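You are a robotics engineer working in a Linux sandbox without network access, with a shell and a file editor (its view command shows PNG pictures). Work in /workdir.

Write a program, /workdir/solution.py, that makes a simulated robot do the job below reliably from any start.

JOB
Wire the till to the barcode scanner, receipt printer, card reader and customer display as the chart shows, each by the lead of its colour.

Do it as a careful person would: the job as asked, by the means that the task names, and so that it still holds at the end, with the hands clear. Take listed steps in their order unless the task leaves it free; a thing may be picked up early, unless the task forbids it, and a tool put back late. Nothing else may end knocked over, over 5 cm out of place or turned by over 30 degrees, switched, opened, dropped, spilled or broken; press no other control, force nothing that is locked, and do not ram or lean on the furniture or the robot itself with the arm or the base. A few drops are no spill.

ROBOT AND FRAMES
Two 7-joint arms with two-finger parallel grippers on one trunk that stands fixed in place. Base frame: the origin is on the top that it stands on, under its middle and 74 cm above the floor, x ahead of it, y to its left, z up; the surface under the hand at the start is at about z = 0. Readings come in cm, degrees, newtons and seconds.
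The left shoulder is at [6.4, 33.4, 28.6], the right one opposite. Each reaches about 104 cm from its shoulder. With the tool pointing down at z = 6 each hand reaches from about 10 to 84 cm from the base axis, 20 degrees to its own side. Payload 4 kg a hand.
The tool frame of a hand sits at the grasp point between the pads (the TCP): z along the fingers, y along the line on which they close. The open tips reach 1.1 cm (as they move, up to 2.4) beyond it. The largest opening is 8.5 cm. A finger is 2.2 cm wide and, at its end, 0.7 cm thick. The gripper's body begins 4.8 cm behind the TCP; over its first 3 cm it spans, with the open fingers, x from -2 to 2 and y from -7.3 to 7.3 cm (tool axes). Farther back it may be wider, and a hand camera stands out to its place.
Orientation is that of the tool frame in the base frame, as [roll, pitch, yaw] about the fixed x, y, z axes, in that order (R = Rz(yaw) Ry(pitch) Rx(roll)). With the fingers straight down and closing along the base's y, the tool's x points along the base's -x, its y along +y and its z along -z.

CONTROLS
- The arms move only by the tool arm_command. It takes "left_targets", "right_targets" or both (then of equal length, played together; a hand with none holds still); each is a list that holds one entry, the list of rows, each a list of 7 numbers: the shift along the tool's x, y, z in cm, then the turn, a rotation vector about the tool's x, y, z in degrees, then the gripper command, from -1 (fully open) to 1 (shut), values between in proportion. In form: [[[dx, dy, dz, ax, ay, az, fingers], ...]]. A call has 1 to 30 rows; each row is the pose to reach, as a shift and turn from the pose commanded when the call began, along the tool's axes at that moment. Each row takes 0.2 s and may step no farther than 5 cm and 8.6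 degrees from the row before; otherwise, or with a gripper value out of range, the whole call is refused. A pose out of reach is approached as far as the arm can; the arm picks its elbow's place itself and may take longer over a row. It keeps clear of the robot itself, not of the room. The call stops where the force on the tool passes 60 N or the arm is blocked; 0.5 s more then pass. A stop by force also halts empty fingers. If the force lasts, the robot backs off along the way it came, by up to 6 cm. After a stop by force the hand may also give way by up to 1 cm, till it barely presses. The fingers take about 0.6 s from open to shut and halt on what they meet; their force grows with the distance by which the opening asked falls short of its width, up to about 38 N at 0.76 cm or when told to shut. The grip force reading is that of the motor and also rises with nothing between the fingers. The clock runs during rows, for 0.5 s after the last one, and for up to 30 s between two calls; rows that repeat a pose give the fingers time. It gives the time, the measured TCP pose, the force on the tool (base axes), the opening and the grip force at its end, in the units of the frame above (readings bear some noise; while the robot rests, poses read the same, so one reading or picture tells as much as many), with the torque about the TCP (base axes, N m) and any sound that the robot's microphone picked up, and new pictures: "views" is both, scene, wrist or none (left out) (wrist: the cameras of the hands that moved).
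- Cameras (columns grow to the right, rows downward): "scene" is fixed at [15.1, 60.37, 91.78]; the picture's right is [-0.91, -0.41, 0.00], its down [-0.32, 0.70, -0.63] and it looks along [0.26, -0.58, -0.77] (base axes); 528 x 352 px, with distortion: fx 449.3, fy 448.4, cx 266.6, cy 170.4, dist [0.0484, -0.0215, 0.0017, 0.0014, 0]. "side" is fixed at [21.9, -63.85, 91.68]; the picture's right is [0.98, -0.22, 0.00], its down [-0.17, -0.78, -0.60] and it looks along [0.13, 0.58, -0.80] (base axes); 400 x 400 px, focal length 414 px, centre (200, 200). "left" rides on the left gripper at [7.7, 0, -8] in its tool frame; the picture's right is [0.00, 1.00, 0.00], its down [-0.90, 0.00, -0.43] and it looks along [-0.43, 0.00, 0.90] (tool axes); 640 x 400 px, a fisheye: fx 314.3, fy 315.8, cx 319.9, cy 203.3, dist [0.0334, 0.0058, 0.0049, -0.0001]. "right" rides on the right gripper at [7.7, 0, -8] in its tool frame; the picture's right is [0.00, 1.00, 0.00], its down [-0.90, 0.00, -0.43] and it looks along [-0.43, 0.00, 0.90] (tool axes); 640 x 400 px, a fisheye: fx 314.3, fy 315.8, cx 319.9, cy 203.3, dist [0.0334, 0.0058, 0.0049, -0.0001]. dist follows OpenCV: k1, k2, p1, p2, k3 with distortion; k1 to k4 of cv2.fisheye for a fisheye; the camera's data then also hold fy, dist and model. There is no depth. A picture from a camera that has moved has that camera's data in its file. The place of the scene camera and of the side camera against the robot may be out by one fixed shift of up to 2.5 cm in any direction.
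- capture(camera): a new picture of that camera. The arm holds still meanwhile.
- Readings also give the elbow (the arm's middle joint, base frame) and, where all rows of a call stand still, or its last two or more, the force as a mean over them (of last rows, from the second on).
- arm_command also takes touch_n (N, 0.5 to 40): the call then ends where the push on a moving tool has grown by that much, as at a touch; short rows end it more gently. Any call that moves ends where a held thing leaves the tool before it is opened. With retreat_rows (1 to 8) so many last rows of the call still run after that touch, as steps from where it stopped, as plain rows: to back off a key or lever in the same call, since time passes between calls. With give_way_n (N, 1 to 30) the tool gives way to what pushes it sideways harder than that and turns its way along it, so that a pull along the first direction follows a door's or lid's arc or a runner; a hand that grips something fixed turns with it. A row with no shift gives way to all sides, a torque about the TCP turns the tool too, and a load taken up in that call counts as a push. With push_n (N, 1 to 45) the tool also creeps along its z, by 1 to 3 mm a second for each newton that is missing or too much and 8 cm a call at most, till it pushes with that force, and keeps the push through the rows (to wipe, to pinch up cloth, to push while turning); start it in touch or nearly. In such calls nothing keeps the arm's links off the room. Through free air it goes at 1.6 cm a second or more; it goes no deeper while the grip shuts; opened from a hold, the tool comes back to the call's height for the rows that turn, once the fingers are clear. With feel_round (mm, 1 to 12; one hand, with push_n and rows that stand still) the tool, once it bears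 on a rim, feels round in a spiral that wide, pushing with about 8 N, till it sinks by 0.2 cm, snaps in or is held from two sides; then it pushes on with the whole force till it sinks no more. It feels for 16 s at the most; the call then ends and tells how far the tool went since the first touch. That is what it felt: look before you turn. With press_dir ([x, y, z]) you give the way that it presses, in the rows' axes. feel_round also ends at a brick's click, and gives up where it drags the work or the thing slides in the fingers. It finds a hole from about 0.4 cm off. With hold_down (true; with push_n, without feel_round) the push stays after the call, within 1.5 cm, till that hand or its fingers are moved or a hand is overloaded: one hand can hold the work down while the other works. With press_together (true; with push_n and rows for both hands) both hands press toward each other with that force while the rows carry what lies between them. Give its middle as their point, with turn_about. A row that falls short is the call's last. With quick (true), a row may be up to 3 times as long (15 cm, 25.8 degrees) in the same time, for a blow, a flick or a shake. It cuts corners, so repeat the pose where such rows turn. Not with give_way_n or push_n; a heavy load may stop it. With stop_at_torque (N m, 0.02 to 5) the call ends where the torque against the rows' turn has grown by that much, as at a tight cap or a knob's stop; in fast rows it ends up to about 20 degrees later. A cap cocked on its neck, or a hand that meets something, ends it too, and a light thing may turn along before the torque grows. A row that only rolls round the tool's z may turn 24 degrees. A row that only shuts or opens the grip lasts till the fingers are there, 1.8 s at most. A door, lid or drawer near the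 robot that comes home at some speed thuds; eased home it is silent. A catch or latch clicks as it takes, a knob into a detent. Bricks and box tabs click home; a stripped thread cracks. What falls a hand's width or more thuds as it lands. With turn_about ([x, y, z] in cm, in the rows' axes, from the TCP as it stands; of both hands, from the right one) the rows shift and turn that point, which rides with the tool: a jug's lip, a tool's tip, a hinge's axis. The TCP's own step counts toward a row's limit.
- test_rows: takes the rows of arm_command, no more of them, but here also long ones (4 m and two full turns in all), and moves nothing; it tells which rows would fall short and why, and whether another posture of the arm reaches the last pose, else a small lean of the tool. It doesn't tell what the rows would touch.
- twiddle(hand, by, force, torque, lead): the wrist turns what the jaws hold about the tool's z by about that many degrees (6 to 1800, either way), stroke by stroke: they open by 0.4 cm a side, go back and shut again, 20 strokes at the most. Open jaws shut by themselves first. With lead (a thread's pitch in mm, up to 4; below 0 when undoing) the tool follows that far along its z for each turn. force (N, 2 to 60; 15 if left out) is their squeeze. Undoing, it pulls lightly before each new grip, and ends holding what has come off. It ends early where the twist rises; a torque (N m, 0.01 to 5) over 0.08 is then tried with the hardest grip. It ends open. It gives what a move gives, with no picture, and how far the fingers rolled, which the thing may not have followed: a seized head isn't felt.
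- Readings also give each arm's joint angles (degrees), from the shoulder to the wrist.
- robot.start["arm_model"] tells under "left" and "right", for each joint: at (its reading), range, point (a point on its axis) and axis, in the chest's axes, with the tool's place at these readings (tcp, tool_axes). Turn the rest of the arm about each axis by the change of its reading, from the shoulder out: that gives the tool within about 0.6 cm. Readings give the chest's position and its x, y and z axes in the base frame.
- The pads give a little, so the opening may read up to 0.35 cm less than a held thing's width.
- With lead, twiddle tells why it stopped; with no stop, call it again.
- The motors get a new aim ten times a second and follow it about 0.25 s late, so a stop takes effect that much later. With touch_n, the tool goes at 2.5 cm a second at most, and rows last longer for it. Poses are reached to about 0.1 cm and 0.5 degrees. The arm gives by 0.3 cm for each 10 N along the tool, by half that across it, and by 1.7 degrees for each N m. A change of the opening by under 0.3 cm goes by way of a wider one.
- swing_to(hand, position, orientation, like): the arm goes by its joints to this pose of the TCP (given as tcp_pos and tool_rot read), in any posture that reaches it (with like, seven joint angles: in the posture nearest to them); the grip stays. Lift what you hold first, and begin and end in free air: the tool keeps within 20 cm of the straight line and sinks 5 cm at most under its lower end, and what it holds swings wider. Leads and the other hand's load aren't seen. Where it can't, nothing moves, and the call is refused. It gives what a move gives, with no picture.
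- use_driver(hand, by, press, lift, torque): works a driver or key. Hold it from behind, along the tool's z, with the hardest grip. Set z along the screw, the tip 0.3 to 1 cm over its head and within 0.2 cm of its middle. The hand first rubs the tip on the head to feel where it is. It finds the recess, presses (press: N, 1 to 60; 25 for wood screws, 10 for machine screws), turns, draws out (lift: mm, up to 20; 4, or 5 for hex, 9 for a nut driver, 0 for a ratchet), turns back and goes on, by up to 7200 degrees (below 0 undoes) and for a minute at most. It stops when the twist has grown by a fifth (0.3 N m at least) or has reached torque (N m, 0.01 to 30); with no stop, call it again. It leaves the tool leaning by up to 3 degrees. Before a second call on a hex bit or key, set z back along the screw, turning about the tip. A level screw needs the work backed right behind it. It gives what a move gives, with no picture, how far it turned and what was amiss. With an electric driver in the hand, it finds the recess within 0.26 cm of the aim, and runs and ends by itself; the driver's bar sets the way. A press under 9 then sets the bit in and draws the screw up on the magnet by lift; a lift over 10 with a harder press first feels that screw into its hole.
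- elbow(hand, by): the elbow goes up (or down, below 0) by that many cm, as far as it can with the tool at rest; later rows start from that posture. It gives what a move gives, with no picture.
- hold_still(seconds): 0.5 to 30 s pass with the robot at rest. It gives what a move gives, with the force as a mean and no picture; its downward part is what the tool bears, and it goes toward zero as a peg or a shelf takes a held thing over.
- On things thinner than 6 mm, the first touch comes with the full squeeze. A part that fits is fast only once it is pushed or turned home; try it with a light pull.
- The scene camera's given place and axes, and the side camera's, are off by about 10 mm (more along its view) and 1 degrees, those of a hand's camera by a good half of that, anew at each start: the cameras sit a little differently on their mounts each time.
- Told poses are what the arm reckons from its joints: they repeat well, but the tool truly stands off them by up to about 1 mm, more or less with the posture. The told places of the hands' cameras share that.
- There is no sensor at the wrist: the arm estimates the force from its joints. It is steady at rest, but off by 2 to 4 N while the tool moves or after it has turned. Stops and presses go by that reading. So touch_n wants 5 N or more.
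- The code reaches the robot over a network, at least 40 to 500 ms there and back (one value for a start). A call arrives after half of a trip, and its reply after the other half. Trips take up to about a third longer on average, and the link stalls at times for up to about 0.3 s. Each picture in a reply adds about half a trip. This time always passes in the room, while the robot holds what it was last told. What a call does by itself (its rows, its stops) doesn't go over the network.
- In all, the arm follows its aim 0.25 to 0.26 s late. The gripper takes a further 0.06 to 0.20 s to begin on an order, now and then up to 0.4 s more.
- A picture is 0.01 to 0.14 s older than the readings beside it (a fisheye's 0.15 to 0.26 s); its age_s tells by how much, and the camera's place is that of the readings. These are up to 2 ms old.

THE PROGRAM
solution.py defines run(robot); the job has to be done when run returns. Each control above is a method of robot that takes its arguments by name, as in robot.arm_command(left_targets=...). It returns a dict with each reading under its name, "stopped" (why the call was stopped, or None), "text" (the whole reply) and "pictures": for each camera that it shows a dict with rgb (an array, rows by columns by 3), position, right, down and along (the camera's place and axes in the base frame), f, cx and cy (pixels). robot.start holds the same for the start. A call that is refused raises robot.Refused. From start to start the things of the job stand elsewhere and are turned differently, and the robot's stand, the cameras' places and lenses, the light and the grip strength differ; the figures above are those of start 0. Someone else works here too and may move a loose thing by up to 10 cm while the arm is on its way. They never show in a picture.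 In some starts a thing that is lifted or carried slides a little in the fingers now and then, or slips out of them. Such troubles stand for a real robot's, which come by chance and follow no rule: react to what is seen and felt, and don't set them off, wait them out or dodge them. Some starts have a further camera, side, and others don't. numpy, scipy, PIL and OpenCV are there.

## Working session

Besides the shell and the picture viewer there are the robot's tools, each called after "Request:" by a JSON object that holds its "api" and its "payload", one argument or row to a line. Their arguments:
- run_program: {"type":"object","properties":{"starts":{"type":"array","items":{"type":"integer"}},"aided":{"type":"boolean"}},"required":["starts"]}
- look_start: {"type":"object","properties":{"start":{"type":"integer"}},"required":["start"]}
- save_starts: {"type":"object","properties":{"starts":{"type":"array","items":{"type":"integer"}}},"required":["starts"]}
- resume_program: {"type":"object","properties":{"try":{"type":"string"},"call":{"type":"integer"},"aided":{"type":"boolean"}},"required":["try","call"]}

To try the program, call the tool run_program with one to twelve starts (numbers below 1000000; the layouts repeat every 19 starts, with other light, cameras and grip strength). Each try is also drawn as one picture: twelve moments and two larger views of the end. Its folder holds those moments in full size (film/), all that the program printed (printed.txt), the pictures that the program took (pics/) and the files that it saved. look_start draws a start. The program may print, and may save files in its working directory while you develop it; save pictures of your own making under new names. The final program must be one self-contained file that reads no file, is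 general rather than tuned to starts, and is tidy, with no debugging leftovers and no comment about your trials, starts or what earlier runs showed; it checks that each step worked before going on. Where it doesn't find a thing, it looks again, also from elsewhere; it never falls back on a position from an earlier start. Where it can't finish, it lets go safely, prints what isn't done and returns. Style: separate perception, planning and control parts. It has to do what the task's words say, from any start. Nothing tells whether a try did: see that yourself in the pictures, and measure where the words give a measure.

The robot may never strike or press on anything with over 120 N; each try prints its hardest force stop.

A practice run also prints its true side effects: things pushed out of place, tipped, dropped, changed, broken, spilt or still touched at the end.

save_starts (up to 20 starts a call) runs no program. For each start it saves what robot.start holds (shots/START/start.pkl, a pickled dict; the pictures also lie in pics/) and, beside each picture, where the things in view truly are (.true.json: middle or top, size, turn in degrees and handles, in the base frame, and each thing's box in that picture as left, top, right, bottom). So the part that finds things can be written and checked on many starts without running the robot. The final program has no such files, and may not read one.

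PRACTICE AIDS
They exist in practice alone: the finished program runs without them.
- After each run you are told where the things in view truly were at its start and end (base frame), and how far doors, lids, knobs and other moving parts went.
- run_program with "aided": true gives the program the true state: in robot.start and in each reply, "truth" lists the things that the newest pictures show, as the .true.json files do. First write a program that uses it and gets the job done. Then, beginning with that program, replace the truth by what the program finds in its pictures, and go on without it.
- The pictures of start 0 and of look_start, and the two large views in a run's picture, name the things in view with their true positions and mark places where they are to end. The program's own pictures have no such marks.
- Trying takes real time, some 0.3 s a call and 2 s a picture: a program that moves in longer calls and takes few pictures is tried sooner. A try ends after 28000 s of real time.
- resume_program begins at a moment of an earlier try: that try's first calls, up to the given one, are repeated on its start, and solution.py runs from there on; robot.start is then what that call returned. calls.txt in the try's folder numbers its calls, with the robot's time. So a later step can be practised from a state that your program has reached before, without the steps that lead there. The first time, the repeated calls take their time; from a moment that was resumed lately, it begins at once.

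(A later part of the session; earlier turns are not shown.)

```bash
cd /workdir; cat src/g_grasps.py
```

```text
# ======================================================================================
# Planning: grasps
# ======================================================================================

TRAVEL_HEIGHT = 18.0
STATIONS = (-0.35, -0.1, -0.7, -1.0, -1.3)      # of the pads along a plug that is to be plugged in
CROWDED = 0.12                                  # cm2 of other things that a grasp may disregard


@dataclass
class Grasp:
    """Where the pads close: a level frame on the desk, with x along what they grip."""
    frame: Pose
    width: float
    opening: float
    crowding: float = 0.0

    @property
    def on_body(self):
        return self.width > 2 * BOOT[1]

    @property
    def tool(self):
        """The tips reach nearly to the desk, but pass over any cables that lie beside a plug's body."""
        gap = 0.07 if not self.on_body else 0.2 if self.crowding < CROWDED else min(0.5, self.width / 3)
        return tool_pose(self.frame.p + (finger_reach(self.width) + gap) * UP, self.frame.heading)


def footprint(plug, along=0.0):
    return level_pose(plug.pose.p * (1, 1, 0) + along * ahead(plug.pose.heading), plug.pose.heading)


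def body_grasps(plug, stations=STATIONS):
    """The grasps by which a plug can be plugged in, the best first."""
    width = plug.shape.width
    return [Grasp(footprint(plug, station), width, width + slack) for slack in (1.6, 1.1, 0.75) for station in stations]


def handling_grasps(plug, cable):
    """All grasps by which a plug can be moved about, the best first: its body, its boot, its cable."""
    rear = [Grasp(frame, 2 * CABLE_RADIUS, opening) for frame in cable for opening in (2.4, 1.6)]
    return body_grasps(plug) + rear[:4] + body_grasps(plug, (0.6, 1.2, 1.8, -1.8)) + rear[4:]


def tugging_grasps(view, colour, point):
    """Grasps on those stretches of a cable that run toward a point, the nearest first."""
    ways = [(spot.local(point)[:2], spot) for spot in cable_spots(view, colour)]
    toward = sorted(((x + 2.0 * abs(y), spot) for (x, y), spot in ways if 4.5 < x < 18.0 and abs(y) < 0.7 * x),
                    key=lambda way: way[0])
    return [Grasp(spot, 2 * CABLE_RADIUS, opening) for _, spot in toward for opening in (2.4, 2.0, 1.6)]


@cache
def hand_outline(opening):
    """Points on the edges of the fingers, the gripper's body and its camera, in the tool frame."""
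    half, tip = opening / 2, finger_reach(opening)
    z, x, y = np.array([(-24.0, 4.6, 4.6), (-9.5, 4.0, 4.6), (-9.0, 2.0, 6.7), (-7.2, 2.0, max(6.7, half + 3.0)),
                        (tip - 5.1, 1.9, half + 3.15), (tip - 4.3, 1.4, half + 2.8), (tip - 3.3, 1.1, half + 1.5),
                        (tip, 1.1, half + 0.75)]).T
    zs = np.r_[np.arange(z[0], -9.0, 2.0), np.arange(-9.0, tip, 0.5), tip]
    body = [np.column_stack([a * np.interp(zs, z, x), b * np.interp(zs, z, y), zs])
            for a, b in grid([-1, 1], [-1, -0.5, 0, 0.5, 1])]
    return np.concatenate(body + [grid([5.0, 7.5, 10.0], [-2.3, 0.0, 2.3], [-12.0, -9.0, -6.5])])


def room(bench, tools, opening):
    """How clear of the appliances and the seated plugs the hand stays in all of these poses."""
    return bench.clearance(np.concatenate([tool.carry(hand_outline(opening)) for tool in tools]))


def cornered(bench, plug):
    return not any(room(bench, [grasp.tool], grasp.opening) > 0.25 for grasp in body_grasps(plug))


def neighbours(bench, plug):
    """Points all over the other loose plugs."""
    points = [np.zeros((0, 3))]
    for other in bench.plugs:
        if other.colour != plug.colour or not overlapping(other, plug):
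            body, boot, tip = plug_parts(other.shape)
            points.append(other.pose.carry(np.concatenate([body, body * (0.3, 1.0, 1.0), boot, tip])))
    return np.concatenate(points)


def any_within(points, frame, half_length, half_width):
    return bool(np.any(np.all(np.abs(frame.local(points)[:, :2]) < (half_length, half_width), axis=1)))


def taken_area(views, frame, xs, ys, ignored=None, fine=True):
    """How much of a patch of desk no view shows to be clear; the ignored colour counts as clear."""
    dx, dy, zs = (0.2, 0.12, np.arange(0.15, 2.6, 0.3)) if fine else (0.3, 0.3, (0.2, 0.7))
    points = frame.carry(grid(np.arange(*xs, dx), np.arange(*ys, dy), zs))
    taken = np.ones(len(points), bool)
    for view in views:
        uv = view.project(points)
        thing = remap(view.things, uv) > 0.5
        if ignored is not None:
            thing &= remap(view.near_colour[ignored], uv) < 0.15
        taken &= thing | (remap(view.free, uv) < 0.99)
    return taken.reshape(-1, len(zs)).any(axis=1).sum() * dx * dy


def crowding(views, grasp, colour):
    """The area of things where the fingers come down, and of other leads where they close."""
    half, xs = grasp.opening / 2, (-PAD_HALF - 0.2, PAD_HALF + 0.21)
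    inner = min(grasp.width / 2 + 0.25, half - 0.1) if grasp.on_body else 0.0
    return sum(taken_area(views, grasp.frame, xs, sorted(side * np.array(ys)), ignored)
               for side in (-1, 1) for ys, ignored in (((half - 0.05, half + 0.9), None), ((inner, half), colour)))


def rated(bench, views, plug, grasps):
    """Those of the grasps for which the hand has room, each with its cost."""
    others, across = neighbours(bench, plug), plug.pose.carry(grid(crossings(views[0], plug), [0.0], [0.0]))
    for rank, grasp in enumerate(grasps):
        if room(bench, [grasp.tool], grasp.opening) > 0.25:
            grasp = replace(grasp, crowding=crowding(views, grasp, plug.colour))
            barred = (any_within(others, grasp.frame, PAD_HALF + 0.1, grasp.opening / 2 + 0.9)
                      or any_within(across, grasp.frame, PAD_HALF + 0.2, 1.0))
            yield (0.005 * rank + (0.3 if grasp.on_body else 1.0) * max(grasp.crowding - CROWDED, 0.0)
                   + 2.0 * barred + bench.tries(grasp.frame.p)), grasp


def direct_grasp(bench, views, plug):
    """The best grasp for plugging in; None if the plug has to be moved first."""
    cost, grasp = min(rated(bench, views, plug, body_grasps(plug)), key=lambda r: r[0], default=(np.inf, None))
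    return grasp if cost < 0.7 and plug.score > SURE else None


def trails(plug, grasp):
    """Whether the grasp is so far back on the cable that the plug hangs loose from it."""
    return np.linalg.norm(grasp.frame.p - plug.pose.p) > 4.0


def lifting_route(plug, grasp):
    """The tool's way off the desk; it first draws back where the plug trails, or a lead lies on its front."""
    draw = trails(plug, grasp) or np.any(crossings(plug.view, plug) > plug.pose.local(grasp.frame.p)[0])
    return [grasp.tool, grasp.tool.shifted(-3.0 * draw * ahead(grasp.frame.heading) + 1.2 * UP)]


# ======================================================================================
# Planning: routes, and the order of work
# ======================================================================================

def overhead_poses(plug):
    """The hand at travel height with its camera nearly straight above the plug, first in line with it."""
    return [tool_pose(footprint(plug).p + 4.0 * ahead(heading) + TRAVEL_HEIGHT * UP, heading)
            for heading in plug.pose.heading + np.array([0.0, 90.0, -90.0, 180.0])]


def socket_view_pose(socket, aside=0.0, back=7.0, height=TRAVEL_HEIGHT, lean=0.0):
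    """The hand before and above the socket, which it sees below its fingers."""
    spot = socket.p * (1, 1, 0) - back * ahead(socket.heading) + aside * leftward(socket.heading)
    return tool_pose(spot + height * UP, socket.heading, lean)


def next_row_view(bench, looked):
    """From where to look next along the row of appliances, as far as its line is known."""
    if not bench.sockets:
        return tool_pose((28.0, 0.0, 24.0), 35.0 * (len(looked) % 3 - 1), 10.0)
    best = min(bench.sockets, key=lambda s: s.error)
    row = replace(best, heading=float(np.median([s.heading for s in bench.sockets])))
    good = [seated_pose(row).local(s.p)[1] for s in bench.sockets if s.error < 0.12]
    known = [seated_pose(row).local(s.p)[1] for s in bench.sockets]
    before = [seated_pose(row).local(pose.p)[1] for pose in looked]

    def need(aside):
        unseen = min([abs(aside - y) for y in good] + [12.0])
        beyond = max(aside - max(known), min(known) - aside, 0.0)
        return unseen - 0.7 * max(beyond - 10.0, 0.0) - sum(max(14.0 - abs(aside - y), 0.0) for y in before)

    return socket_view_pose(row, max(np.arange(-90.0, 91.0, 2.0), key=need), back=9.0, lean=15.0)


def till_front(bench):
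    """A socket that stands for the middle of the till's front."""
    sockets = [bench.ports[colour, TILL] for colour in COLOURS]
    return replace(sockets[0], p=np.mean([socket.p for socket in sockets], axis=0))


def search_poses(bench):
    """Places from which to look down on the desk before the row, the likeliest first."""
    places = ((0, 10), (22, 10), (-22, 10), (10, 24), (-10, 24), (42, 10), (-42, 10), (30, 26), (-30, 26))
    return [socket_view_pose(till_front(bench), aside, back, 24.0, -12.0) for aside, back in places]


def plugging_route(plug, socket):
    """The tool's way from above the plug, down to it and on to the socket."""
    tool = body_grasps(plug)[0].tool
    home = seated_pose(socket) @ plug.pose.inverse() @ tool
    return through(overhead_poses(plug)[0], tool, at_height(tool, 12.0), socket_view_pose(socket), home)


def task_cost(bench, plug, port, now):
    """How little it suits to put this plug into this port next."""
    socket, colour = bench.ports[port], plug.colour
    seat, task = seated_pose(socket), assign(plugging_route(plug, socket), now)
    cost = 0.1 * min(task.cost if task else np.inf, 40.0) + 0.05 * np.linalg.norm(plug.pose.p - socket.p)
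    cost += 4.0 if cornered(bench, plug) else 1.5 * (direct_grasp(bench, [plug.view], plug) is None)
    cost += 2.0 * (plug.score <= SURE) - 10.0 * (len(bench.open_ports(colour)) == 1)
    filled = [bench.ports[c, end].p for c, end in bench.filled if end == TILL]
    cost += 1.5 * (min((np.linalg.norm(p - bench.ports[colour, TILL].p) for p in filled), default=0.0) > 8.0)
    far_end = bench.ports[colour, DEVICE if port[1] == TILL else TILL]
    for other in bench.plugs:
        x, y, _ = seat.local(other.pose.p)
        if other.colour != colour:
            cost += np.exp(-(y / 3.0) ** 2 - (x / 12.0) ** 2)
        elif other is not plug:
            cost += 1.0 * (plug.pose.local(other.pose.p)[1] * seat.local(far_end.p)[1] < 0.0)
            cost -= 2.5 * (bench.clearance(other.pose.p[None], False) < 7.0)
    return cost


# ======================================================================================
# Planning: moving a plug to where it can be taken
# ======================================================================================

@dataclass
class Manoeuvre:
    """A plug moved on the desk, in a grasp or, with none, raked by the shut fingers."""
    cost: float
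    task: Assignment
    route: list
    grasp: Grasp
    result: Plug


def frames_round(frame, trailing):
    """Level frames near one; for a plug that trails behind its cable, only those that draw it back."""
    ways = ([(180.0 + bend, bend) for bend in range(-60, 61, 20)] if trailing
            else product(range(0, 360, 30), (0.0, -35.0, 35.0)))
    return [frame.nudged([*distance * ahead(bearing), 0.0, 0.0, twist])
            for (bearing, twist), distance in product(ways, (4.0, 6.0, 8.0, 11.0, 14.0))]


def frames_before_till(bench):
    """Level frames all over the desk before the till, facing it."""
    front = till_front(bench)
    middle = level_pose(front.p * (1, 1, 0), front.heading)
    return [middle.nudged([x, y, 0, 0, 0, 0]) for x, y in grid(np.arange(-25.0, -8.0, 3.0), np.arange(-30.0, 31.0, 3.0))]


def clear_spots(bench, views, plug, grasp, frames, origin):
    """Where the grasp could lay the plug down, the clearest and nearest to origin first: (grasp, plug) there."""
    others, spots = neighbours(bench, plug), []
    anchors = [bench.ports[port].p for port in bench.filled if port[0] == plug.colour]
    for frame in frames:
        grip, there = replace(grasp, frame=frame), replace(plug, pose=frame @ grasp.frame.inverse() @ plug.pose)
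        if (bench.before_row(there.pose.p) and all(np.linalg.norm(frame.p - p) < LEAD_REACH for p in anchors)
                and room(bench, [grip.tool], grasp.opening) > 0.8 and room(bench, [body_grasps(there)[0].tool], 3.3) > 2.0):
            way = origin.step_to(frame)
            cost = (taken_area(views, footprint(there), (-2.6, 2.8), (-2.4, 2.5), plug.colour, fine=False)
                    + taken_area(views, frame, (-1.4, 1.5), (-1.5, 1.6), plug.colour, fine=False)
                    + 0.3 * taken_area(views, footprint(there), (-1.8, 1.2), (-2.4, 2.5), fine=False)
                    + 6.0 * any_within(others, footprint(there), 3.5, 3.2) + 2.0 * bench.tries(there.pose.p)
                    + 0.2 * max(7.0 - bench.clearance(there.pose.p[None], False), 0.0)
                    + 0.12 * np.linalg.norm(way[:3]) + 0.008 * abs(way[5]))
            spots.append((cost, grip, there))
    return [spot[1:] for spot in sorted(spots, key=lambda spot: spot[0])]


def plan_shift(bench, plug, grasps, socket, now):
    """The best way to lift a plug to where it can be taken to its socket, or to draw it clear by its cable."""
    views = [plug.view]
    grasps = sorted(rated(bench, views, plug, grasps), key=lambda r: r[0])
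    reachable = (r for r in grasps if assign(through(at_height(r[1].tool, TRAVEL_HEIGHT), r[1].tool), now))
    for cost, grasp in islice(reachable, 6):
        trailing = trails(plug, grasp)
        for frames in [frames_round(grasp.frame, trailing)] + [frames_before_till(bench)] * (not trailing):
            spots = clear_spots(bench, views, plug, grasp, frames, grasp.frame)
            useful = (spot for spot in spots[:60] if trailing or assign(plugging_route(spot[1], socket), now))
            for grip, there in islice(useful, 8):
                route, lift = lifting_route(plug, grasp), 2.0 * UP
                if not trailing:
                    lift = np.clip(0.35 * np.linalg.norm(grip.frame.p - grasp.frame.p), 3.0, 10.0) * UP
                    route.append(route[-1].shifted(lift - UP))
                route += [grip.tool.shifted(lift), grip.tool]
                task = assign(through(at_height(route[0], TRAVEL_HEIGHT), *route), now)
                if task is not None and room(bench, through(*route, pace=2.0), grasp.width) > 0.2:
                    return Manoeuvre(cost, task, route, grasp, there)
    return None


def plan_rake(bench, plug, now):
    """The best way to scrape a plug away from a front with the shut fingers; None if there is none."""
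    socket = min(bench.ports.values(), key=lambda s: np.linalg.norm(s.p - plug.pose.p))
    inward, options = ahead(socket.heading), []
    pull = -np.clip(8.0 - bench.clearance(plug.pose.p[None], False), 3.0, 7.0) * inward
    spots = [(footprint(plug, x).p, r) for x, r in ((0.0, plug.shape.width / 2), (-2.5, BOOT[2]), (1.8, 0.5))]
    spots += [(frame.p, CABLE_RADIUS) for frame in trace_cable(plug.view, plug)[1:12:2]]
    for (rank, (spot, radius)), short in product(enumerate(spots), np.arange(0.0, 1.6, 0.15)):
        tips = spot + (radius + PAD_HALF + 0.25 - short) * inward + 0.3 * UP
        start = tool_pose(tips, socket.heading, 10.0).nudged([0, 0, -finger_reach(0.0), 0, 0, 0])
        if room(bench, line(start.shifted(-0.1 * pull), start.shifted(pull), pace=1.0), 0.0) > 0.15:
            swept = taken_area([plug.view], level_pose(spot, socket.heading), (-4.0, 2.8), (-1.0, 1.0), plug.colour)
            options.append((0.3 + 0.6 * short + 0.04 * rank + 0.05 * swept + bench.tries(start.p), start))
    for cost, start in sorted(options, key=lambda option: option[0])[:6]:
        route = [start, start.shifted(pull)]
        task = assign(through(at_height(start, TRAVEL_HEIGHT), *route), now)
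        if task is not None:
            return Manoeuvre(cost, task, route, None, replace(plug, pose=plug.pose.shifted(0.7 * pull)))
    return None


def plan_manoeuvre(bench, plug, socket, now):
    options = [plan_shift(bench, plug, handling_grasps(plug, trace_cable(plug.view, plug)), socket, now),
               plan_rake(bench, plug, now) if cornered(bench, plug) else None]
    best = min(filter(None, options), key=lambda manoeuvre: manoeuvre.cost, default=None)
    return best or plan_tug(bench, plug.view, plug.colour, plug.pose.p, now)


def plan_tug(bench, view, colour, point, now):
    """The best way to draw a lead by its cable away from a point; None if there is none."""
    there = Plug(colour, level_pose(point * (1, 1, 0), 0.0), view=view)
    return plan_shift(bench, there, tugging_grasps(view, colour, point), None, now)


def righting_tools(grasp, plug, roll):
    """The tool's poses just over the desk in which a plug that was gripped rolled lies about level."""
    if not roll:
        return [grasp.tool]
    angle = np.clip(abs(roll) + 5.0, 42.0, 60.0) * np.sign(roll)
    tools = [plug.pose.nudged([0, 0, 0, -a, 0, 0]) @ plug.pose.inverse() @ grasp.tool
             for a in [angle] + [-angle] * (abs(roll) > 70.0)]
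    return [tool.shifted((0.1 - tool.carry(hand_outline(grasp.width + 1.6))[:, 2].min()) * UP) for tool in tools]


def plan_laying(bench, view, load, roll):
    """The tool's way to a clear spot near the hand on which to lay its load, and the plug there."""
    arm = load.arm
    below = level_pose(arm.pose.p * (1, 1, 0), tool_heading(arm.pose))
    for frames in [below] + frames_round(below, False), frames_before_till(bench):
        for grip, there in clear_spots(bench, [view], load.plug, load.grasp, frames, below)[:40]:
            for tool in righting_tools(grip, there, roll):
                route = [at_height(grip.tool, TRAVEL_HEIGHT), tool.shifted(2.5 * UP), tool]
                way = through(arm.pose, *route)
                if room(bench, way, grip.opening) > 0.5 and np.isfinite(plan_postures(arm.hand, way, start=arm.joints)[1]):
                    return route, there
    return None
```

```bash
cd /workdir; cat src/h_arms.py src/z_debug.py; cat dev/build.sh
```

```text
# ======================================================================================
# Control: the arms
# ======================================================================================

WIDE_OPEN = 8.54


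class Setback(Exception):
    """A step that didn't work out; the job goes on from a fresh look."""


class Rig:
    """The robot: its two arms, its latest readings and what it has heard."""

    def __init__(self, robot):
        self.robot, self.reply, self.sounds = robot, robot.start, []
        self.arms = {hand: Arm(self, hand) for hand in HANDS}

    def call(self, control, **arguments):
        """Runs a control; True if it ran to its end."""
        try:
            self.reply = getattr(self.robot, control)(**arguments)
        except self.robot.Refused as refusal:
            raise Setback(f"{control} was refused: {refusal}") from None
        self.sounds.append(str(self.reply.get("heard") or ""))
        return not self.reply["stopped"]

    @property
    def joints(self):
        return {hand: arm.joints for hand, arm in self.arms.items()}

    def take(self, task):
        """The assigned arm, brought to the start of its route, with the other one out of the way."""
        arm, idle = self.arms[task.hand], self.arms[other_hand(task.hand)]
        if min(SIDE[task.hand] * (pose.p[1] - idle.pose.p[1]) for pose in [arm.pose, *task.route]) < 32.0:
            idle.park()
        arm.travel(task.route[0], task.joints)
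        return arm

    def look_from(self, *poses):
        """A view from the first of the poses that a hand can get to; None if there is no such pose."""
        routes = ([at_height(pose, max(pose.p[2], TRAVEL_HEIGHT)), pose] for pose in poses)
        for task in filter(None, (assign(route, self.joints) for route in routes)):
            with suppress(Setback):
                arm = self.take(task)
                if task.route[1].p[2] < TRAVEL_HEIGHT:
                    arm.reach(task.route[1], rest=0)
                return arm.look()
        return None


class Arm:
    def __init__(self, rig, hand):
        self.rig, self.hand = rig, hand
        self.asked_opening = WIDE_OPEN
        self.camera = None

    def reading(self, name):
        return self.rig.reply[f"{self.hand}_{name}"]

    @property
    def pose(self):
        axes = Rotation.from_euler("xyz", self.reading("tool_rot"), degrees=True).as_matrix()
        return Pose(np.array(self.reading("tcp_pos"), float), axes)

    @property
    def joints(self):
        return np.array(self.reading("joint angles"), float)

    @property
    def opening(self):
        return self.reading("width")

    def move(self, goal=None, opening=None, step=2.0, rest=2, **options):
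        """Straight to the goal, step cm a row, then rest rows still. False if it was stopped."""
        if opening is not None:
            self.asked_opening = opening
        fingers = float(np.clip(1.0 - 2.0 * self.asked_opening / WIDE_OPEN, -1.0, 1.0))
        way = np.zeros(6) if goal is None else self.pose.step_to(goal)
        count = max(np.linalg.norm(way[:3]) / step, np.linalg.norm(way[3:]) / 6.0, goal is not None)
        count = int(min(np.ceil(count), 30 - rest))
        shares = [k / count for k in range(1, count + 1)] + [1.0] * rest
        rows = [[*map(float, way * share), fingers] for share in shares]
        return self.rig.call("arm_command", **{f"{self.hand}_targets": [rows], "views": "none", **options})

    def reach(self, goal, **options):
        """A move that has to arrive."""
        if not self.move(goal, **options) or np.linalg.norm(self.pose.p - goal.p) > 1.0:
            raise Setback(f"the {self.hand} hand was held up on its way")

    def swing_to(self, pose, joints):
        """Into a posture by the joints. False if the robot finds no way there."""
        angles = Rotation.from_matrix(pose.R).as_euler("xyz", degrees=True)
        try:
            arrived = self.rig.call("swing_to", hand=self.hand, position=pose.p.tolist(),
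                                    orientation=angles.tolist(), like=joints.tolist())
        except Setback:
            print("  swing refused", self.hand, self.pose.p.round(), self.joints.round(), pose.p.round(), joints.round())
            return False
        if not arrived:
            raise Setback(f"the {self.hand} arm was stopped: {self.rig.reply['stopped']}")
        return True

    def swing(self, poses, chain):
        """Along planned postures, in as few swings as keep the tool near its way; straight where it can't swing."""
        for pose, joints, following in zip(poses, chain, [*chain[1:], None]):
            if following is None or np.abs(following - self.joints)[:6].max() > 45.0:
                if not self.swing_to(pose, joints):
                    self.reach(pose, step=3.0, rest=0)

    def carry(self, goals, then):
        """Takes what the hand holds to the first goal from which it can go on to then."""
        for goal in goals:
            route = line(self.pose, goal) + [goal]
            chain, cost = plan_postures(self.hand, route + line(goal, then), start=self.joints)
            if np.isfinite(cost):
                return self.swing(route, chain[:len(route)])
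        self.reach(goals[0], step=3.0)

    def close_on(self, grasp):
        """Comes down round what the grasp is for, and shuts the fingers on it."""
        self.reach(at_height(grasp.tool, 6.0), opening=grasp.opening, step=3.0)
        self.move(grasp.tool, step=0.5, touch_n=10.0)
        if self.pose.p[2] > grasp.tool.p[2] + 0.45:
            raise Setback(f"the {self.hand} fingers came down on something")
        self.move(opening=0.0, rest=1)

    def holds(self, width):
        return abs(self.opening - width) < 0.14

    def release(self):
        self.move(opening=self.opening + 1.2, rest=1)

    def rise(self, z=TRAVEL_HEIGHT):
        if self.pose.p[2] < z - 1.0:
            self.move(at_height(self.pose, z), step=4.0, rest=0)

    def travel(self, goal, joints=None):
        """Takes the empty hand to a goal at travel height or above; it changes posture at a hub."""
        self.rise()
        route = line(self.pose, goal) + [goal] * 2
        chain, cost = plan_postures(self.hand, route, start=self.joints, end=joints, spin=True)
        if np.isfinite(cost):
            return self.swing(route, chain)
        for place, heading in HUBS:
            route = through(tool_pose(on_side(self.hand, place), SIDE[self.hand] * heading), goal)
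            chain, cost = plan_postures(self.hand, route, near=self.joints, end=joints, spin=True)
            if np.isfinite(cost):
                self.rise(route[0].p[2] - 8.0)
                self.move(replace(self.pose, p=route[0].p), step=4.0, rest=0)
                if self.swing_to(route[0], chain[0]):
                    return self.swing(route, chain)
        raise Setback(f"the {self.hand} hand can't get to {goal.p.round()}")

    def park(self):
        """Out to its own side, turned whichever way is least trouble."""
        spot = on_side(self.hand, PARK)
        if np.linalg.norm(self.pose.p - spot) > 3.0:
            self.rise()
            goals = [tool_pose(spot, heading) for heading in range(0, 360, 45)]
            self.travel(min(goals, key=lambda g: plan_postures(self.hand, line(self.pose, g), start=self.joints)[1]))

    def picture(self):
        self.move(views="wrist")
        return self.rig.reply["pictures"][self.hand]

    def look(self):
        return View(self.picture(), self.camera, self.opening)


import pickle as _pk, time as _t, traceback as _tb
_run = run
class _Spy:
    def __init__(s, r):
        s.r = r; s.start = r.start; s.Refused = r.Refused; s.log = [s.slim(r.start, 'start', {})]
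    def slim(s, rep, name, kw):
        d = {k: v for k, v in rep.items() if k != 'pictures'}
        d['pictures'] = {h: {k: v for k, v in p.items() if k != 'rgb'} for h, p in (rep.get('pictures') or {}).items()}
        d['call'] = (name, kw); d['wall'] = _t.time()
        return d
    def __getattr__(s, name):
        def f(**kw):
            rep = getattr(s.r, name)(**kw); s.log.append(s.slim(rep, name, kw))
            if rep.get('heard') or rep['stopped']: _print(f'      #{len(s.log)-1}', name, rep.get('heard'), rep['stopped'])
            return rep
        return f
_STATE = None
def _restore(job):
    S = _STATE; A = np.array
    for h, (pic, told, true, desk) in S['cams'].items():
        arm = job.rig.arms[h]
        arm.camera = Camera(Lens(pic), Pose(A(told[0]), A(told[1])), Pose(A(true[0]), A(true[1])), A(desk))
        arm.asked_opening = max(arm.opening, 2.5)
    for port, (p, heading) in S['ports'].items():
        job.bench.ports[port] = Socket(A(p), heading, SHAPES[port[0]], 0.1, np.zeros(2))
    job.bench.filled = set(S['filled'])
    job.let_go()
_print = print
_spy = None
def print(*a): _print(f'#{len(_spy.log)-1}', *a)
def run(robot):
    global _spy
    np.set_printoptions(suppress=True, linewidth=200)
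    _spy = _Spy(robot); t0 = _t.time()
    try:
        if _STATE: Wiring.survey = _restore
        _run(_spy)
    except Exception:
        _print(_tb.format_exc())
    _print('wall', round(_t.time() - t0), 'cpu', round(_t.process_time()), 'sim', _spy.log[-1]['time'], 'calls', len(_spy.log), 'pics', sum(len(r['pictures']) for r in _spy.log))
    _pk.dump(_spy.log, open('slim.pkl', 'wb'))
#!/bin/bash
cd /workdir; cat src/[a-y]_*.py > dev/sol.py
if [ "$1" = final ]; then cp dev/sol.py solution.py; else cat dev/sol.py src/z_debug.py > solution.py; fi
python -c "import ast;ast.parse(open('solution.py').read())"
```

```bash
cd /workdir; cat src/i_job.py
```

```text
# ======================================================================================
# Control: the job
# ======================================================================================

MOST_STEPS = 40
MOST_SINK, MOST_PITCH = 0.6, 6.0        # how far a plug may have slipped in the fingers and still go in


@dataclass
class Load:
    """What a hand holds: the plug and the grasp as they were on the desk, and the plug in the tool frame."""
    arm: Arm
    plug: Plug
    grasp: Grasp
    in_hand: Pose


class Wiring:
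    def __init__(self, robot):
        self.rig, self.bench = Rig(robot), Bench()
        self.failures = Counter()
        self.load = None

    # ---- finding things ----

    def first_look(self, arm):
        """Looks over the hand's half of the desk, and finds the camera's place from the fingers."""
        shots = [(self.rig.robot.start["pictures"][arm.hand], arm.pose)]
        for place in ((30.0, 22.0, 24.0), (26.0, 26.0, 20.0), (30.0, 18.0, 30.0)):
            arm.travel(tool_pose(on_side(arm.hand, place), 0.0, 8.0))
            shots.insert(0, (arm.picture(), arm.pose))
            arm.camera = calibrate_camera(shots)
            if arm.camera is not None:
                return View(shots[0][0], arm.camera, arm.opening)
        raise Setback(f"the {arm.hand} camera doesn't show its fingers clearly")

    def survey(self):
        """Finds the eight sockets, and reads their labels from close by to see which belong together."""
        bench, looked = self.bench, []

        def look_from(*poses):
            view = self.rig.look_from(*poses)
            print("survey view", poses[0].p.round(), len(bench.sockets), view is not None)
            if view is not None:
                bench.note_sockets(view)

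        for arm in sorted(self.rig.arms.values(), key=lambda arm: abs(arm.pose.p[1])):
            view = self.first_look(arm)
            bench.note_sockets(view)
            bench.note_plugs(view)
        for back, margin in ((6.0, 0.6), (4.0, 0.4), (3.0, 0.2)):
            while not bench.row() and len(looked) < 16:
                looked.append(next_row_view(bench, looked))
                look_from(looked[-1])
            for socket in bench.lookalikes():
                look_from(*(socket_view_pose(socket, 0.0, back, 6.0 + back, lean) for lean in (25.0, 12.0)))
            if bench.work_out_wiring(margin):
                return
        raise Setback("the sockets and their labels weren't all found")

    def search(self, colours):
        """Looks over the desk until a plug of one of the colours is found, at last a doubtful one."""
        bench, views = self.bench, []

        def found():
            return any(plug.colour in colours for plug in bench.plugs)

        for pose in search_poses(bench):
            view = None if found() else self.rig.look_from(pose)
            if view is not None:
                print("search", colours, pose.p.round())
                bench.note_plugs(view)
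                views.append(view)
        for view in views:
            if not found():
                bench.note_plugs(view, lenient=True)
        for colour in () if found() else sorted(colours):
            bench.suppose_plug(views, colour)

    def look_again(self, plug, view):
        """The plug as the view shows it; None if it is no longer there."""
        if view is not None:
            self.bench.note_plugs(view)
        same = (seen for seen in self.bench.plugs if seen.colour == plug.colour and seen.view is view
                and np.linalg.norm(seen.pose.p - plug.pose.p) < 2.5
                and abs(wrap(seen.pose.heading - plug.pose.heading)) < 25.0)
        seen = min(same, key=lambda seen: np.linalg.norm(seen.pose.p - plug.pose.p), default=None)
        if seen is None:
            self.bench.plugs = [other for other in self.bench.plugs if other is not plug]
            self.bench.missed.append(plug)
            print("  stale", [(p.pose.p.round(1), round(p.pose.heading), round(p.score, 2)) for p in self.bench.plugs if p.colour == plug.colour])
        return seen

    def check_port(self, port, view):
        """Reopens a port if the view shows that its plug isn't home."""
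        socket = self.bench.ports[port]
        if view is not None and shows(view, Plug(port[0], seated_pose(socket))):
            gap = seating_gap(view, socket, port[0])
            print("  check", port, gap and round(gap, 2))
            if gap is None and self.bench.refresh(port, view):
                self.bench.filled.discard(port)
            return gap is not None and gap < 0.65
        return False

    def check_ports(self):
        """Looks at all plugged ports; gives those that weren't seen to hold their plug."""
        unsure = set(self.bench.filled)
        for port, aside in product(sorted(unsure, key=lambda port: self.bench.ports[port].p[1]), (0.0, 8.0, -8.0)):
            if port in unsure & self.bench.filled:
                view = self.rig.look_from(socket_view_pose(self.bench.ports[port], aside, 6.0, 20.0, -8.0))
                unsure = {other for other in unsure if not self.check_port(other, view)}
        return unsure

    # ---- taking a plug and laying it down ----

    def grip(self, arm, plug, grasp):
        """Shuts the fingers in the grasp, and checks by their width that they hold what they should."""
        self.bench.tried.append(grasp.frame.p)
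        arm.close_on(grasp)
        print("  grip", plug.pose.step_to(grasp.frame).round(1)[[0, 1, 5]], round(grasp.opening, 2), round(grasp.crowding, 2), "width", arm.opening)
        if arm.opening < 0.1:
            raise Setback(f"the fingers missed the {plug.colour} lead")
        x, _, z = arm.pose.local(plug.pose.p)
        self.load = Load(arm, plug, grasp, Pose(np.array([x, 0.0, z]), turn([0.0, 180.0, 0.0])))

    def pick(self, arm, plug, grasp):
        """Lifts the plug by its body after a closer look. False if that look calls for a new plan."""
        arm.reach(at_height(grasp.tool, 8.5), opening=grasp.opening)
        views = [plug.view, arm.look()]
        seen = fit_plug(views[1:], plug, ON_DESK)
        if seen.score < DOUBTFUL or np.linalg.norm(seen.pose.p - plug.pose.p) > 0.8:
            self.bench.note_plugs(views[1])
            raise Setback(f"the {plug.colour} plug has moved")
        both = fit_plug(views, seen, ON_DESK)
        across = plug.pose.step_to(both.pose) * (0.3, 1, 0, 0, 0, 1)
        plug = replace(plug, pose=plug.pose.nudged(across))
        grasp = direct_grasp(self.bench, views, plug) or grasp
        self.grip(arm, plug, grasp)
        if not arm.holds(grasp.width):
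            roll = 0.0 if plug.shape.round else roll_of(views, plug)
            print("  roll", roll)
            if abs(roll) > 8.0:
                self.bench.forget(plug)
                self.put_away(roll)
            self.load = None
            raise Setback(f"the grip on the {plug.colour} plug is {arm.opening} cm wide")
        self.bench.tried.pop()
        self.bench.forget(plug)
        arm.reach(lifting_route(plug, grasp)[1], step=0.8, rest=0)
        arm.reach(at_height(arm.pose, 12.0), rest=0)

    def set_down(self, tool, plug):
        """Lowers the load to the tool's pose or until it touches, and notes where the plug should now lie."""
        arm, self.load = self.load.arm, None
        arm.move(tool.shifted(0.1 * UP), step=0.6, touch_n=8.0)
        arm.release()
        arm.move(arm.pose.nudged([0.0, 0.0, -3.0, 0.0, 0.0, 0.0]), rest=0)
        if plug is not None:
            self.bench.plugs.append(replace(plug, twin=None, score=SURE + 0.1))

    def put_away(self, roll=0.0):
        """Lays the load down on a clear spot near the hand, turning it back by the roll that it has."""
        arm = self.load.arm
        arm.rise()
        laying = plan_laying(self.bench, arm.look(), self.load, roll)
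        if laying is None:
            raise Setback(f"there is no clear spot for the {self.load.plug.colour} plug")
        route, there = laying
        print("  put away", there.pose.p.round(1))
        for pose in route[:-1]:
            arm.reach(pose, rest=0)
        self.set_down(route[-1], there)

    def let_go(self):
        """Lays down whatever a hand still holds, and lifts both hands clear."""
        if self.load is not None and self.load.arm.opening > 0.15:
            with suppress(Setback):
                self.put_away()
        self.load = None
        for arm in self.rig.arms.values():
            if arm.asked_opening == 0.0:
                if arm.opening > 0.15 and arm.pose.p[2] > 3.5:
                    arm.move(at_height(arm.pose, 2.7), step=1.0, touch_n=8.0)
                arm.release()
            arm.rise()

    def rake(self, arm, start, end):
        self.bench.tried.append(start.p)
        arm.reach(start.shifted(2.5 * UP), opening=0.0, step=3.0)
        arm.move(start, step=0.4, touch_n=6.0)
        arm.move(at_height(end, min(arm.pose.p[2], end.p[2] + 0.3)), step=0.6, touch_n=15.0)
        arm.move(arm.pose.shifted(0.4 * (start.p - end.p) / np.linalg.norm(start.p - end.p)), rest=0)
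        arm.move(at_height(arm.pose, 8.0), opening=0.5, rest=0)

    def shift(self, move, plug, result):
        """Carries out a manoeuvre on the plug, which is then expected at the result."""
        print("  shift" if move.grasp else "  rake", round(move.cost, 2), move.route[0].p.round(1), move.route[-1].p.round(1), move.task.hand, round(plug.score, 2))
        arm = self.rig.take(move.task)
        if move.grasp is None:
            self.rake(arm, *move.route)
            self.bench.forget(plug)
            self.bench.plugs.append(result)
        else:
            self.grip(arm, plug, move.grasp)
            self.bench.forget(plug)
            if not all(arm.move(pose, step=1.0, rest=0, touch_n=12.0) for pose in move.route[1:-1]):
                self.set_down(at_height(arm.pose, move.route[-1].p[2]), None)
                raise Setback(f"the {plug.colour} lead is caught")
            self.set_down(move.route[-1], result)

    def free(self, plug, port):
        """Moves a plug that can't be taken to its socket from where it lies."""
        move = plan_manoeuvre(self.bench, plug, self.bench.ports[port], self.rig.joints)
        if move is None:
            self.bench.forget(plug)
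            raise Setback(f"there is no way to get at the {plug.colour} plug")
        self.shift(move, plug, move.result)

    def dig_out(self, plug, view):
        """Draws a lead by its cable from under what hides its plug, and looks for that plug there."""
        move = plan_tug(self.bench, view, plug.colour, plug.pose.p, self.rig.joints)
        if move is None:
            raise Setback(f"there is no way to uncover the {plug.colour} plug")
        self.shift(move, plug, None)
        view = self.rig.look_from(*overhead_poses(replace(move.result, pose=at_height(move.grasp.frame, 0.5))))
        if view is not None:
            self.bench.note_plugs(view)

    def clear_socket(self, socket):
        """Draws away any cable that hangs before a socket."""
        for _ in range(3):
            view = self.rig.look_from(socket_view_pose(socket, 0.0, 5.0, 20.0, -8.0))
            colour = view and cable_before(view, socket)
            print("  before socket", colour)
            move = colour and plan_tug(self.bench, view, colour, socket.p, self.rig.joints)
            if move is None:
                return
            self.shift(move, Plug(colour, level_pose(socket.p, 0.0)), None)

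    # ---- plugging in ----

    def sight_socket(self, port):
        """Carries the plug to where the hand sees its socket, and measures that anew."""
        arm = self.load.arm
        side = np.copysign(7.0, seated_pose(self.bench.ports[port]).local(arm.pose.p)[1])
        for aside, back, height in ((side, 7.0, TRAVEL_HEIGHT), (-side, 7.0, TRAVEL_HEIGHT), (side, 14.0, 22.0)):
            socket = self.bench.ports[port]
            arm.carry([socket_view_pose(socket, y, back, height) for y in (aside, -aside, 0.0)],
                      then=seated_pose(socket) @ self.load.in_hand.inverse())
            ok = self.bench.refresh(port, arm.look())
            print("  sight", ok, socket.p.round(2), round(socket.heading, 1), self.bench.ports[port].p.round(2), round(self.bench.ports[port].heading, 1))
            if ok:
                return

    def line_up(self, socket):
        """Brings the plug before the socket, and from there measures the hole and how the plug sits."""
        load, arm, plug = self.load, self.load.arm, self.load.plug
        arm.reach(seated_pose(socket, 3.5).shifted(6.0 * UP) @ load.in_hand.inverse(), step=3.0, rest=0)
        front = seated_pose(socket, plug.shape.tip + 1.4) @ load.in_hand.inverse()
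        arm.reach(front.nudged([0.0, 0.3 * arm.camera.true.p[1], 0.0, 0.0, 0.0, 0.0]), step=1.0, touch_n=15.0)
        view = arm.look()
        slip = slip_of(view, replace(plug, pose=load.in_hand)) if arm.holds(load.grasp.width) else None
        print("  slip", slip and np.round(slip, 2), arm.opening)
        if slip is None or abs(slip[0]) > MOST_SINK or abs(slip[1]) > MOST_PITCH:
            raise Setback(f"the {plug.colour} plug has slipped in the fingers")
        load.in_hand = load.in_hand.shifted((slip[0] - np.clip(slip[0], -0.06, 0.06)) * UP)
        seen = measure_between_fingers(view, socket, replace(plug, pose=view.tool @ load.in_hand))
        print("  line up", seen and seated_pose(socket).step_to(seated_pose(seen)).round(2))
        if seen is None:
            raise Setback(f"the {plug.colour} plug's socket isn't where it was")
        return seen

    def push_home(self, socket):
        """Pushes the plug in until it snaps; a loose device first slides back against the rail."""
        arm, in_hand, tip = self.load.arm, self.load.in_hand, socket.shape.tip
        heard, way = len(self.rig.sounds), arm.pose.R.T @ ahead(socket.heading)
        for short, step in ((tip + 0.3, 0.5), (tip - 0.3, 0.2)):
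            arm.move(seated_pose(socket, short) @ in_hand.inverse(), step=step)
        pushes = [{"push_n": 20.0}] * 2 + [{"push_n": 24.0, "feel_round": 4.0}, {"push_n": 26.0}]
        while pushes and seated_pose(socket).local((arm.pose @ in_hand).p)[0] < 3.5:
            before = arm.pose
            arm.move(rest=8, press_dir=way.tolist(), **pushes[0])
            print("  push", pushes[0], seated_pose(socket).step_to(arm.pose @ in_hand).round(2), arm.reading("contact_force"), self.rig.sounds[-1])
            if any("snap" in sound for sound in self.rig.sounds[heard:]):
                return True
            if (arm.pose.p - before.p) @ ahead(socket.heading) < 0.5:
                pushes.pop(0)
        return False

    def plug_in(self, port):
        bench, arm = self.bench, self.load.arm
        self.sight_socket(port)
        socket = self.line_up(bench.ports[port])
        if not self.push_home(socket):
            arm.move(arm.pose.shifted(-4.0 * ahead(socket.heading)), step=0.6)
            self.let_go()
            if port[1] == TILL:
                self.clear_socket(socket)
            raise Setback(f"the {port[0]} plug didn't go home in the {port[1]}")
        if port[1] == DEVICE:
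            slid = (arm.pose @ self.load.in_hand).p - seated_pose(socket).p
            bench.ports[port] = replace(socket, p=socket.p + slid * (1, 1, 0))
        bench.filled.add(port)
        self.load = None
        arm.release()
        arm.move(arm.pose.shifted(6.0 * UP - 0.8 * ahead(socket.heading)), rest=0)
        arm.move(socket_view_pose(socket, 0.0, 9.0, 22.0, -8.0), step=4.0, rest=0)
        view = arm.look()
        self.check_port(port, view)
        bench.note_plugs(view)

    # ---- the whole ----

    def connect(self, plug, port):
        """One step toward having this plug in this port."""
        task = assign(plugging_route(plug, self.bench.ports[port]), self.rig.joints)
        print(port, plug.pose.p.round(1), round(plug.pose.heading), round(plug.score, 2), task and (task.hand, round(task.cost, 1)))
        arm = task and self.rig.take(task)
        view = arm.look() if arm else self.rig.look_from(*overhead_poses(plug))
        seen = self.look_again(plug, view)
        grasp = arm and seen and direct_grasp(self.bench, [view], seen)
        if grasp is not None:
            self.pick(arm, seen, grasp)
            self.plug_in(port)
        elif seen is not None:
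            self.free(seen, port)
        elif view is not None and self.bench.buried(plug):
            self.dig_out(plug, view)

    def step(self):
        """Goes on with the port that suits best; a lead that is half done comes first."""
        bench = self.bench
        wanted = {colour for colour, _ in bench.open_ports()}
        half_done = {colour for colour in wanted if len(bench.open_ports(colour)) == 1 and not self.failures[colour]}
        self.search(half_done or wanted)
        tasks = [(plug, port) for plug in bench.plugs for port in bench.open_ports(plug.colour)]
        self.failures.update(half_done - {plug.colour for plug in bench.plugs})
        if not tasks:
            self.failures["search"] += 1
            raise Setback("no loose plug is in sight")
        plug, port = min(tasks, key=lambda t: task_cost(bench, *t, self.rig.joints) + 3.0 * self.failures[t[1]])
        try:
            self.connect(plug, port)
        except Setback:
            self.failures[port] += 1
            raise

    def work(self):
        """Does the job; gives the ports that aren't known to hold their plug."""
        self.survey()
        for port, s in self.bench.ports.items():
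            print(port, s.p.round(2), round(s.heading, 1), round(s.error, 2))
        for _ in range(MOST_STEPS):
            try:
                if self.bench.open_ports():
                    self.step()
                else:
                    unsure = self.check_ports()
                    if not self.bench.open_ports():
                        return sorted(unsure)
            except Setback as setback:
                print("  SETBACK", setback)
                self.let_go()
                if self.failures["search"] > 1:
                    break
        return self.bench.open_ports()


def run(robot):
    job = Wiring(robot)
    try:
        missing = [f"the {colour} lead isn't seen to be home in the {end}" for colour, end in job.work()]
    except Setback as setback:
        missing = [str(setback)]
    with suppress(Setback):
        job.let_go()
    print("Not done: " + "; ".join(missing) if missing else "All four leads are plugged in at both ends.")
```

```bash
cd /workdir; tail -c 600 solution.py; echo; cat dev/resume.py; ls runs/009_start26; grep -n "" runs/009_start26/printed.txt | tail -40
```

```text
9206868565, 31.146698627343326, 2.8], 1.9823467731910924), ('blue', 'till'): ([42.81990468134953, 12.840350788542684, 2.8009255912600644], -0.047559727809941506), ('blue', 'device'): ([42.849731643499865, -10.275157537660313, 2.8], 1.2378078009471314), ('green', 'till'): ([42.79920547483737, 1.2593384629919013, 2.8009389060717855], -0.047559727809941506), ('green', 'device'): ([42.69983829561066, -25.120503786576155, 2.8], -0.9037147283081294)}, 'filled': [('blue', 'device'), ('green', 'device'), ('green', 'till'), ('red', 'device'), ('red', 'till'), ('yellow', 'device'), ('yellow', 'till')]}

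from util import *
from tplan import bench_for
from tdet import true_plugs
# resume.py run call [extra.py]: solution.py that begins with the state of that run at that call
L,V=allviews(sys.argv[1]); n=int(sys.argv[2]); b=Bench()
for i,v in V.items():
    if i>0 and not b.ports: b.note_sockets(v); b.row() and b.work_out_wiring(0.4)
filled=set()
for r in L[:n+1]:
    for c,p,t in true_plugs(r):
        if abs(p[2]-2.8)<0.15 and abs(t['tilt']-90)<3 and min(np.linalg.norm(p-r[h+'_tcp_pos']) for h in HANDS)>5:
            port=min([(c,TILL),(c,DEVICE)],key=lambda q:np.linalg.norm(b.ports[q].p-p)); s=b.ports[port]
            if np.linalg.norm(s.p-p)<3.5:
                filled.add(port)
                if port[1]==DEVICE: b.ports[port]=replace(s,p=np.r_[p[:2]+(1.3-(s.shape.tip-1.1)/2)*ahead(s.heading)[:2],2.8])
cams={}
for v in V.values():
    c=v.camera; pic={k:v.reply['pictures'][v.hand][k] for k in('f','fy','cx','cy','dist')}
    cams[v.hand]=({k:np.array(x).tolist() for k,x in pic.items()},(c.told.p.tolist(),c.told.R.tolist()),(c.true.p.tolist(),c.true.R.tolist()),c.desk.tolist())
S=dict(cams=cams,ports={k:(s.p.tolist(),float(s.heading)) for k,s in b.ports.items()},filled=sorted(filled)); print(S['filled'])
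open('/tmp/state.py','w').write(f'\n_STATE = {S!r}\n')
calls.txt
film
film.png
pics
printed.txt
slim.pkl
solution.py
149:#353   SETBACK the grip on the blue plug is 2.12 cm wide
150:#355 ('blue', 'till') [34.1 13.6  0.7] -15 0.89 ('right', 0.7)
151:#359   lie [-0.26  0.01  0.64  0.76 20.64  0.15] 0.87 0.92 [0.14 0.01 0.   0.   0.   0.55]
152:#362   grip [-1.3  0.   0. ] 3.2 0.12 width 2.12
153:#362   SETBACK the grip on the blue plug is 2.12 cm wide
154:#364 ('blue', 'till') [34.  13.5  0.7] -15 0.9 ('right', 0.7)
155:#366   shift 0.13 [35.7 12.8  2.8] [34.6  9.   2.8] right 0.9
156:#370   grip [1.8 0.  0. ] 3.2 0.22 width 2.12
157:#375 ('blue', 'till') [32.9  9.5  0.7] -16 0.72 ('right', 1.3)
158:#380   lie [-0.26  0.02  0.62  1.81 20.46  0.18] 0.86 0.91 [0.14 0.01 0.   0.   0.   0.29]
159:#383   grip [-0.4  0.   0. ] 3.2 0.07 width 2.12
160:#383   SETBACK the grip on the blue plug is 2.12 cm wide
161:#385 ('blue', 'till') [32.8  9.4  0.7] -22 0.89 ('right', 0.9)
162:#389   lie [-0.29  0.02  0.67  1.61 21.53 -0.07] 0.87 0.91 [0.17 0.01 0.   0.   0.   0.44]
163:#392   grip [-1.3  0.  -0. ] 3.2 0.17 width 2.12
164:#392   SETBACK the grip on the blue plug is 2.12 cm wide
165:#394 ('blue', 'till') [32.8  9.3  0.7] -23 0.9 ('right', 1.0)
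166:#396   shift 0.16 [29.1 10.8  2.4] [31.1 14.3  2.4] right 0.9
167:#400   grip [-3.9  0.  -6. ] 1.6 0.12 width 0.29
168:#405 ('blue', 'till') [34.7 12.7  0.7] -23 0.72 ('right', 1.4)
169:#410   lie [-0.21 -0.02  0.45 25.77 -0.32 -0.71] 0.86 0.96 [ 0.17 -0.01  0.    0.    0.   -0.05]
170:#413   grip [-0.4  0.   0. ] 3.2 0.07 width 2.09
171:#413   SETBACK the grip on the blue plug is 2.09 cm wide
172:#415 ('blue', 'till') [34.2 11.9  0.7] -17 0.91 ('right', 0.8)
173:#419   lie [-0.27 -0.01  0.64  0.9  20.59 -0.44] 0.87 0.92 [ 0.15 -0.01  0.    0.    0.    0.14]
174:#422   grip [-1.3  0.   0. ] 3.2 0.19 width 2.12
175:#422   SETBACK the grip on the blue plug is 2.12 cm wide
176:#424 ('blue', 'till') [34.2 12.   0.7] -16 0.91 ('right', 0.8)
177:#426   shift 0.14 [35.9 11.5  2.8] [35.  15.4  2.8] right 0.92
178:#430   grip [ 1.8 -0.  -0. ] 3.2 0.24 width 2.12
179:#435 ('blue', 'till') [33.3 15.9  0.7] -16 0.72 ('right', 1.1)
180:#440   lie [-0.27  0.    0.66  0.67 22.48 -0.29] 0.87 0.91 [ 0.16 -0.01  0.    0.    0.    0.38]
181:#443   grip [-0.4  0.   0. ] 3.2 0.02 width 2.12
182:#443   SETBACK the grip on the blue plug is 2.12 cm wide
183:#445 ('blue', 'till') [33.2 15.3  0.7] -17 0.9 ('right', 0.7)
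184:#449   lie [-0.28 -0.    0.67  0.2  22.02 -0.17] 0.87 0.91 [0.17 0.   0.   0.   0.   0.41]
185:#452   grip [-1.3  0.  -0. ] 3.2 0.07 width 2.12
186:#452   SETBACK the grip on the blue plug is 2.12 cm wide
187:#454 Not done: the blue lead isn't seen to be home in the till
188:wall 1765 cpu 148 sim 991.8 calls 455 pics 97
```

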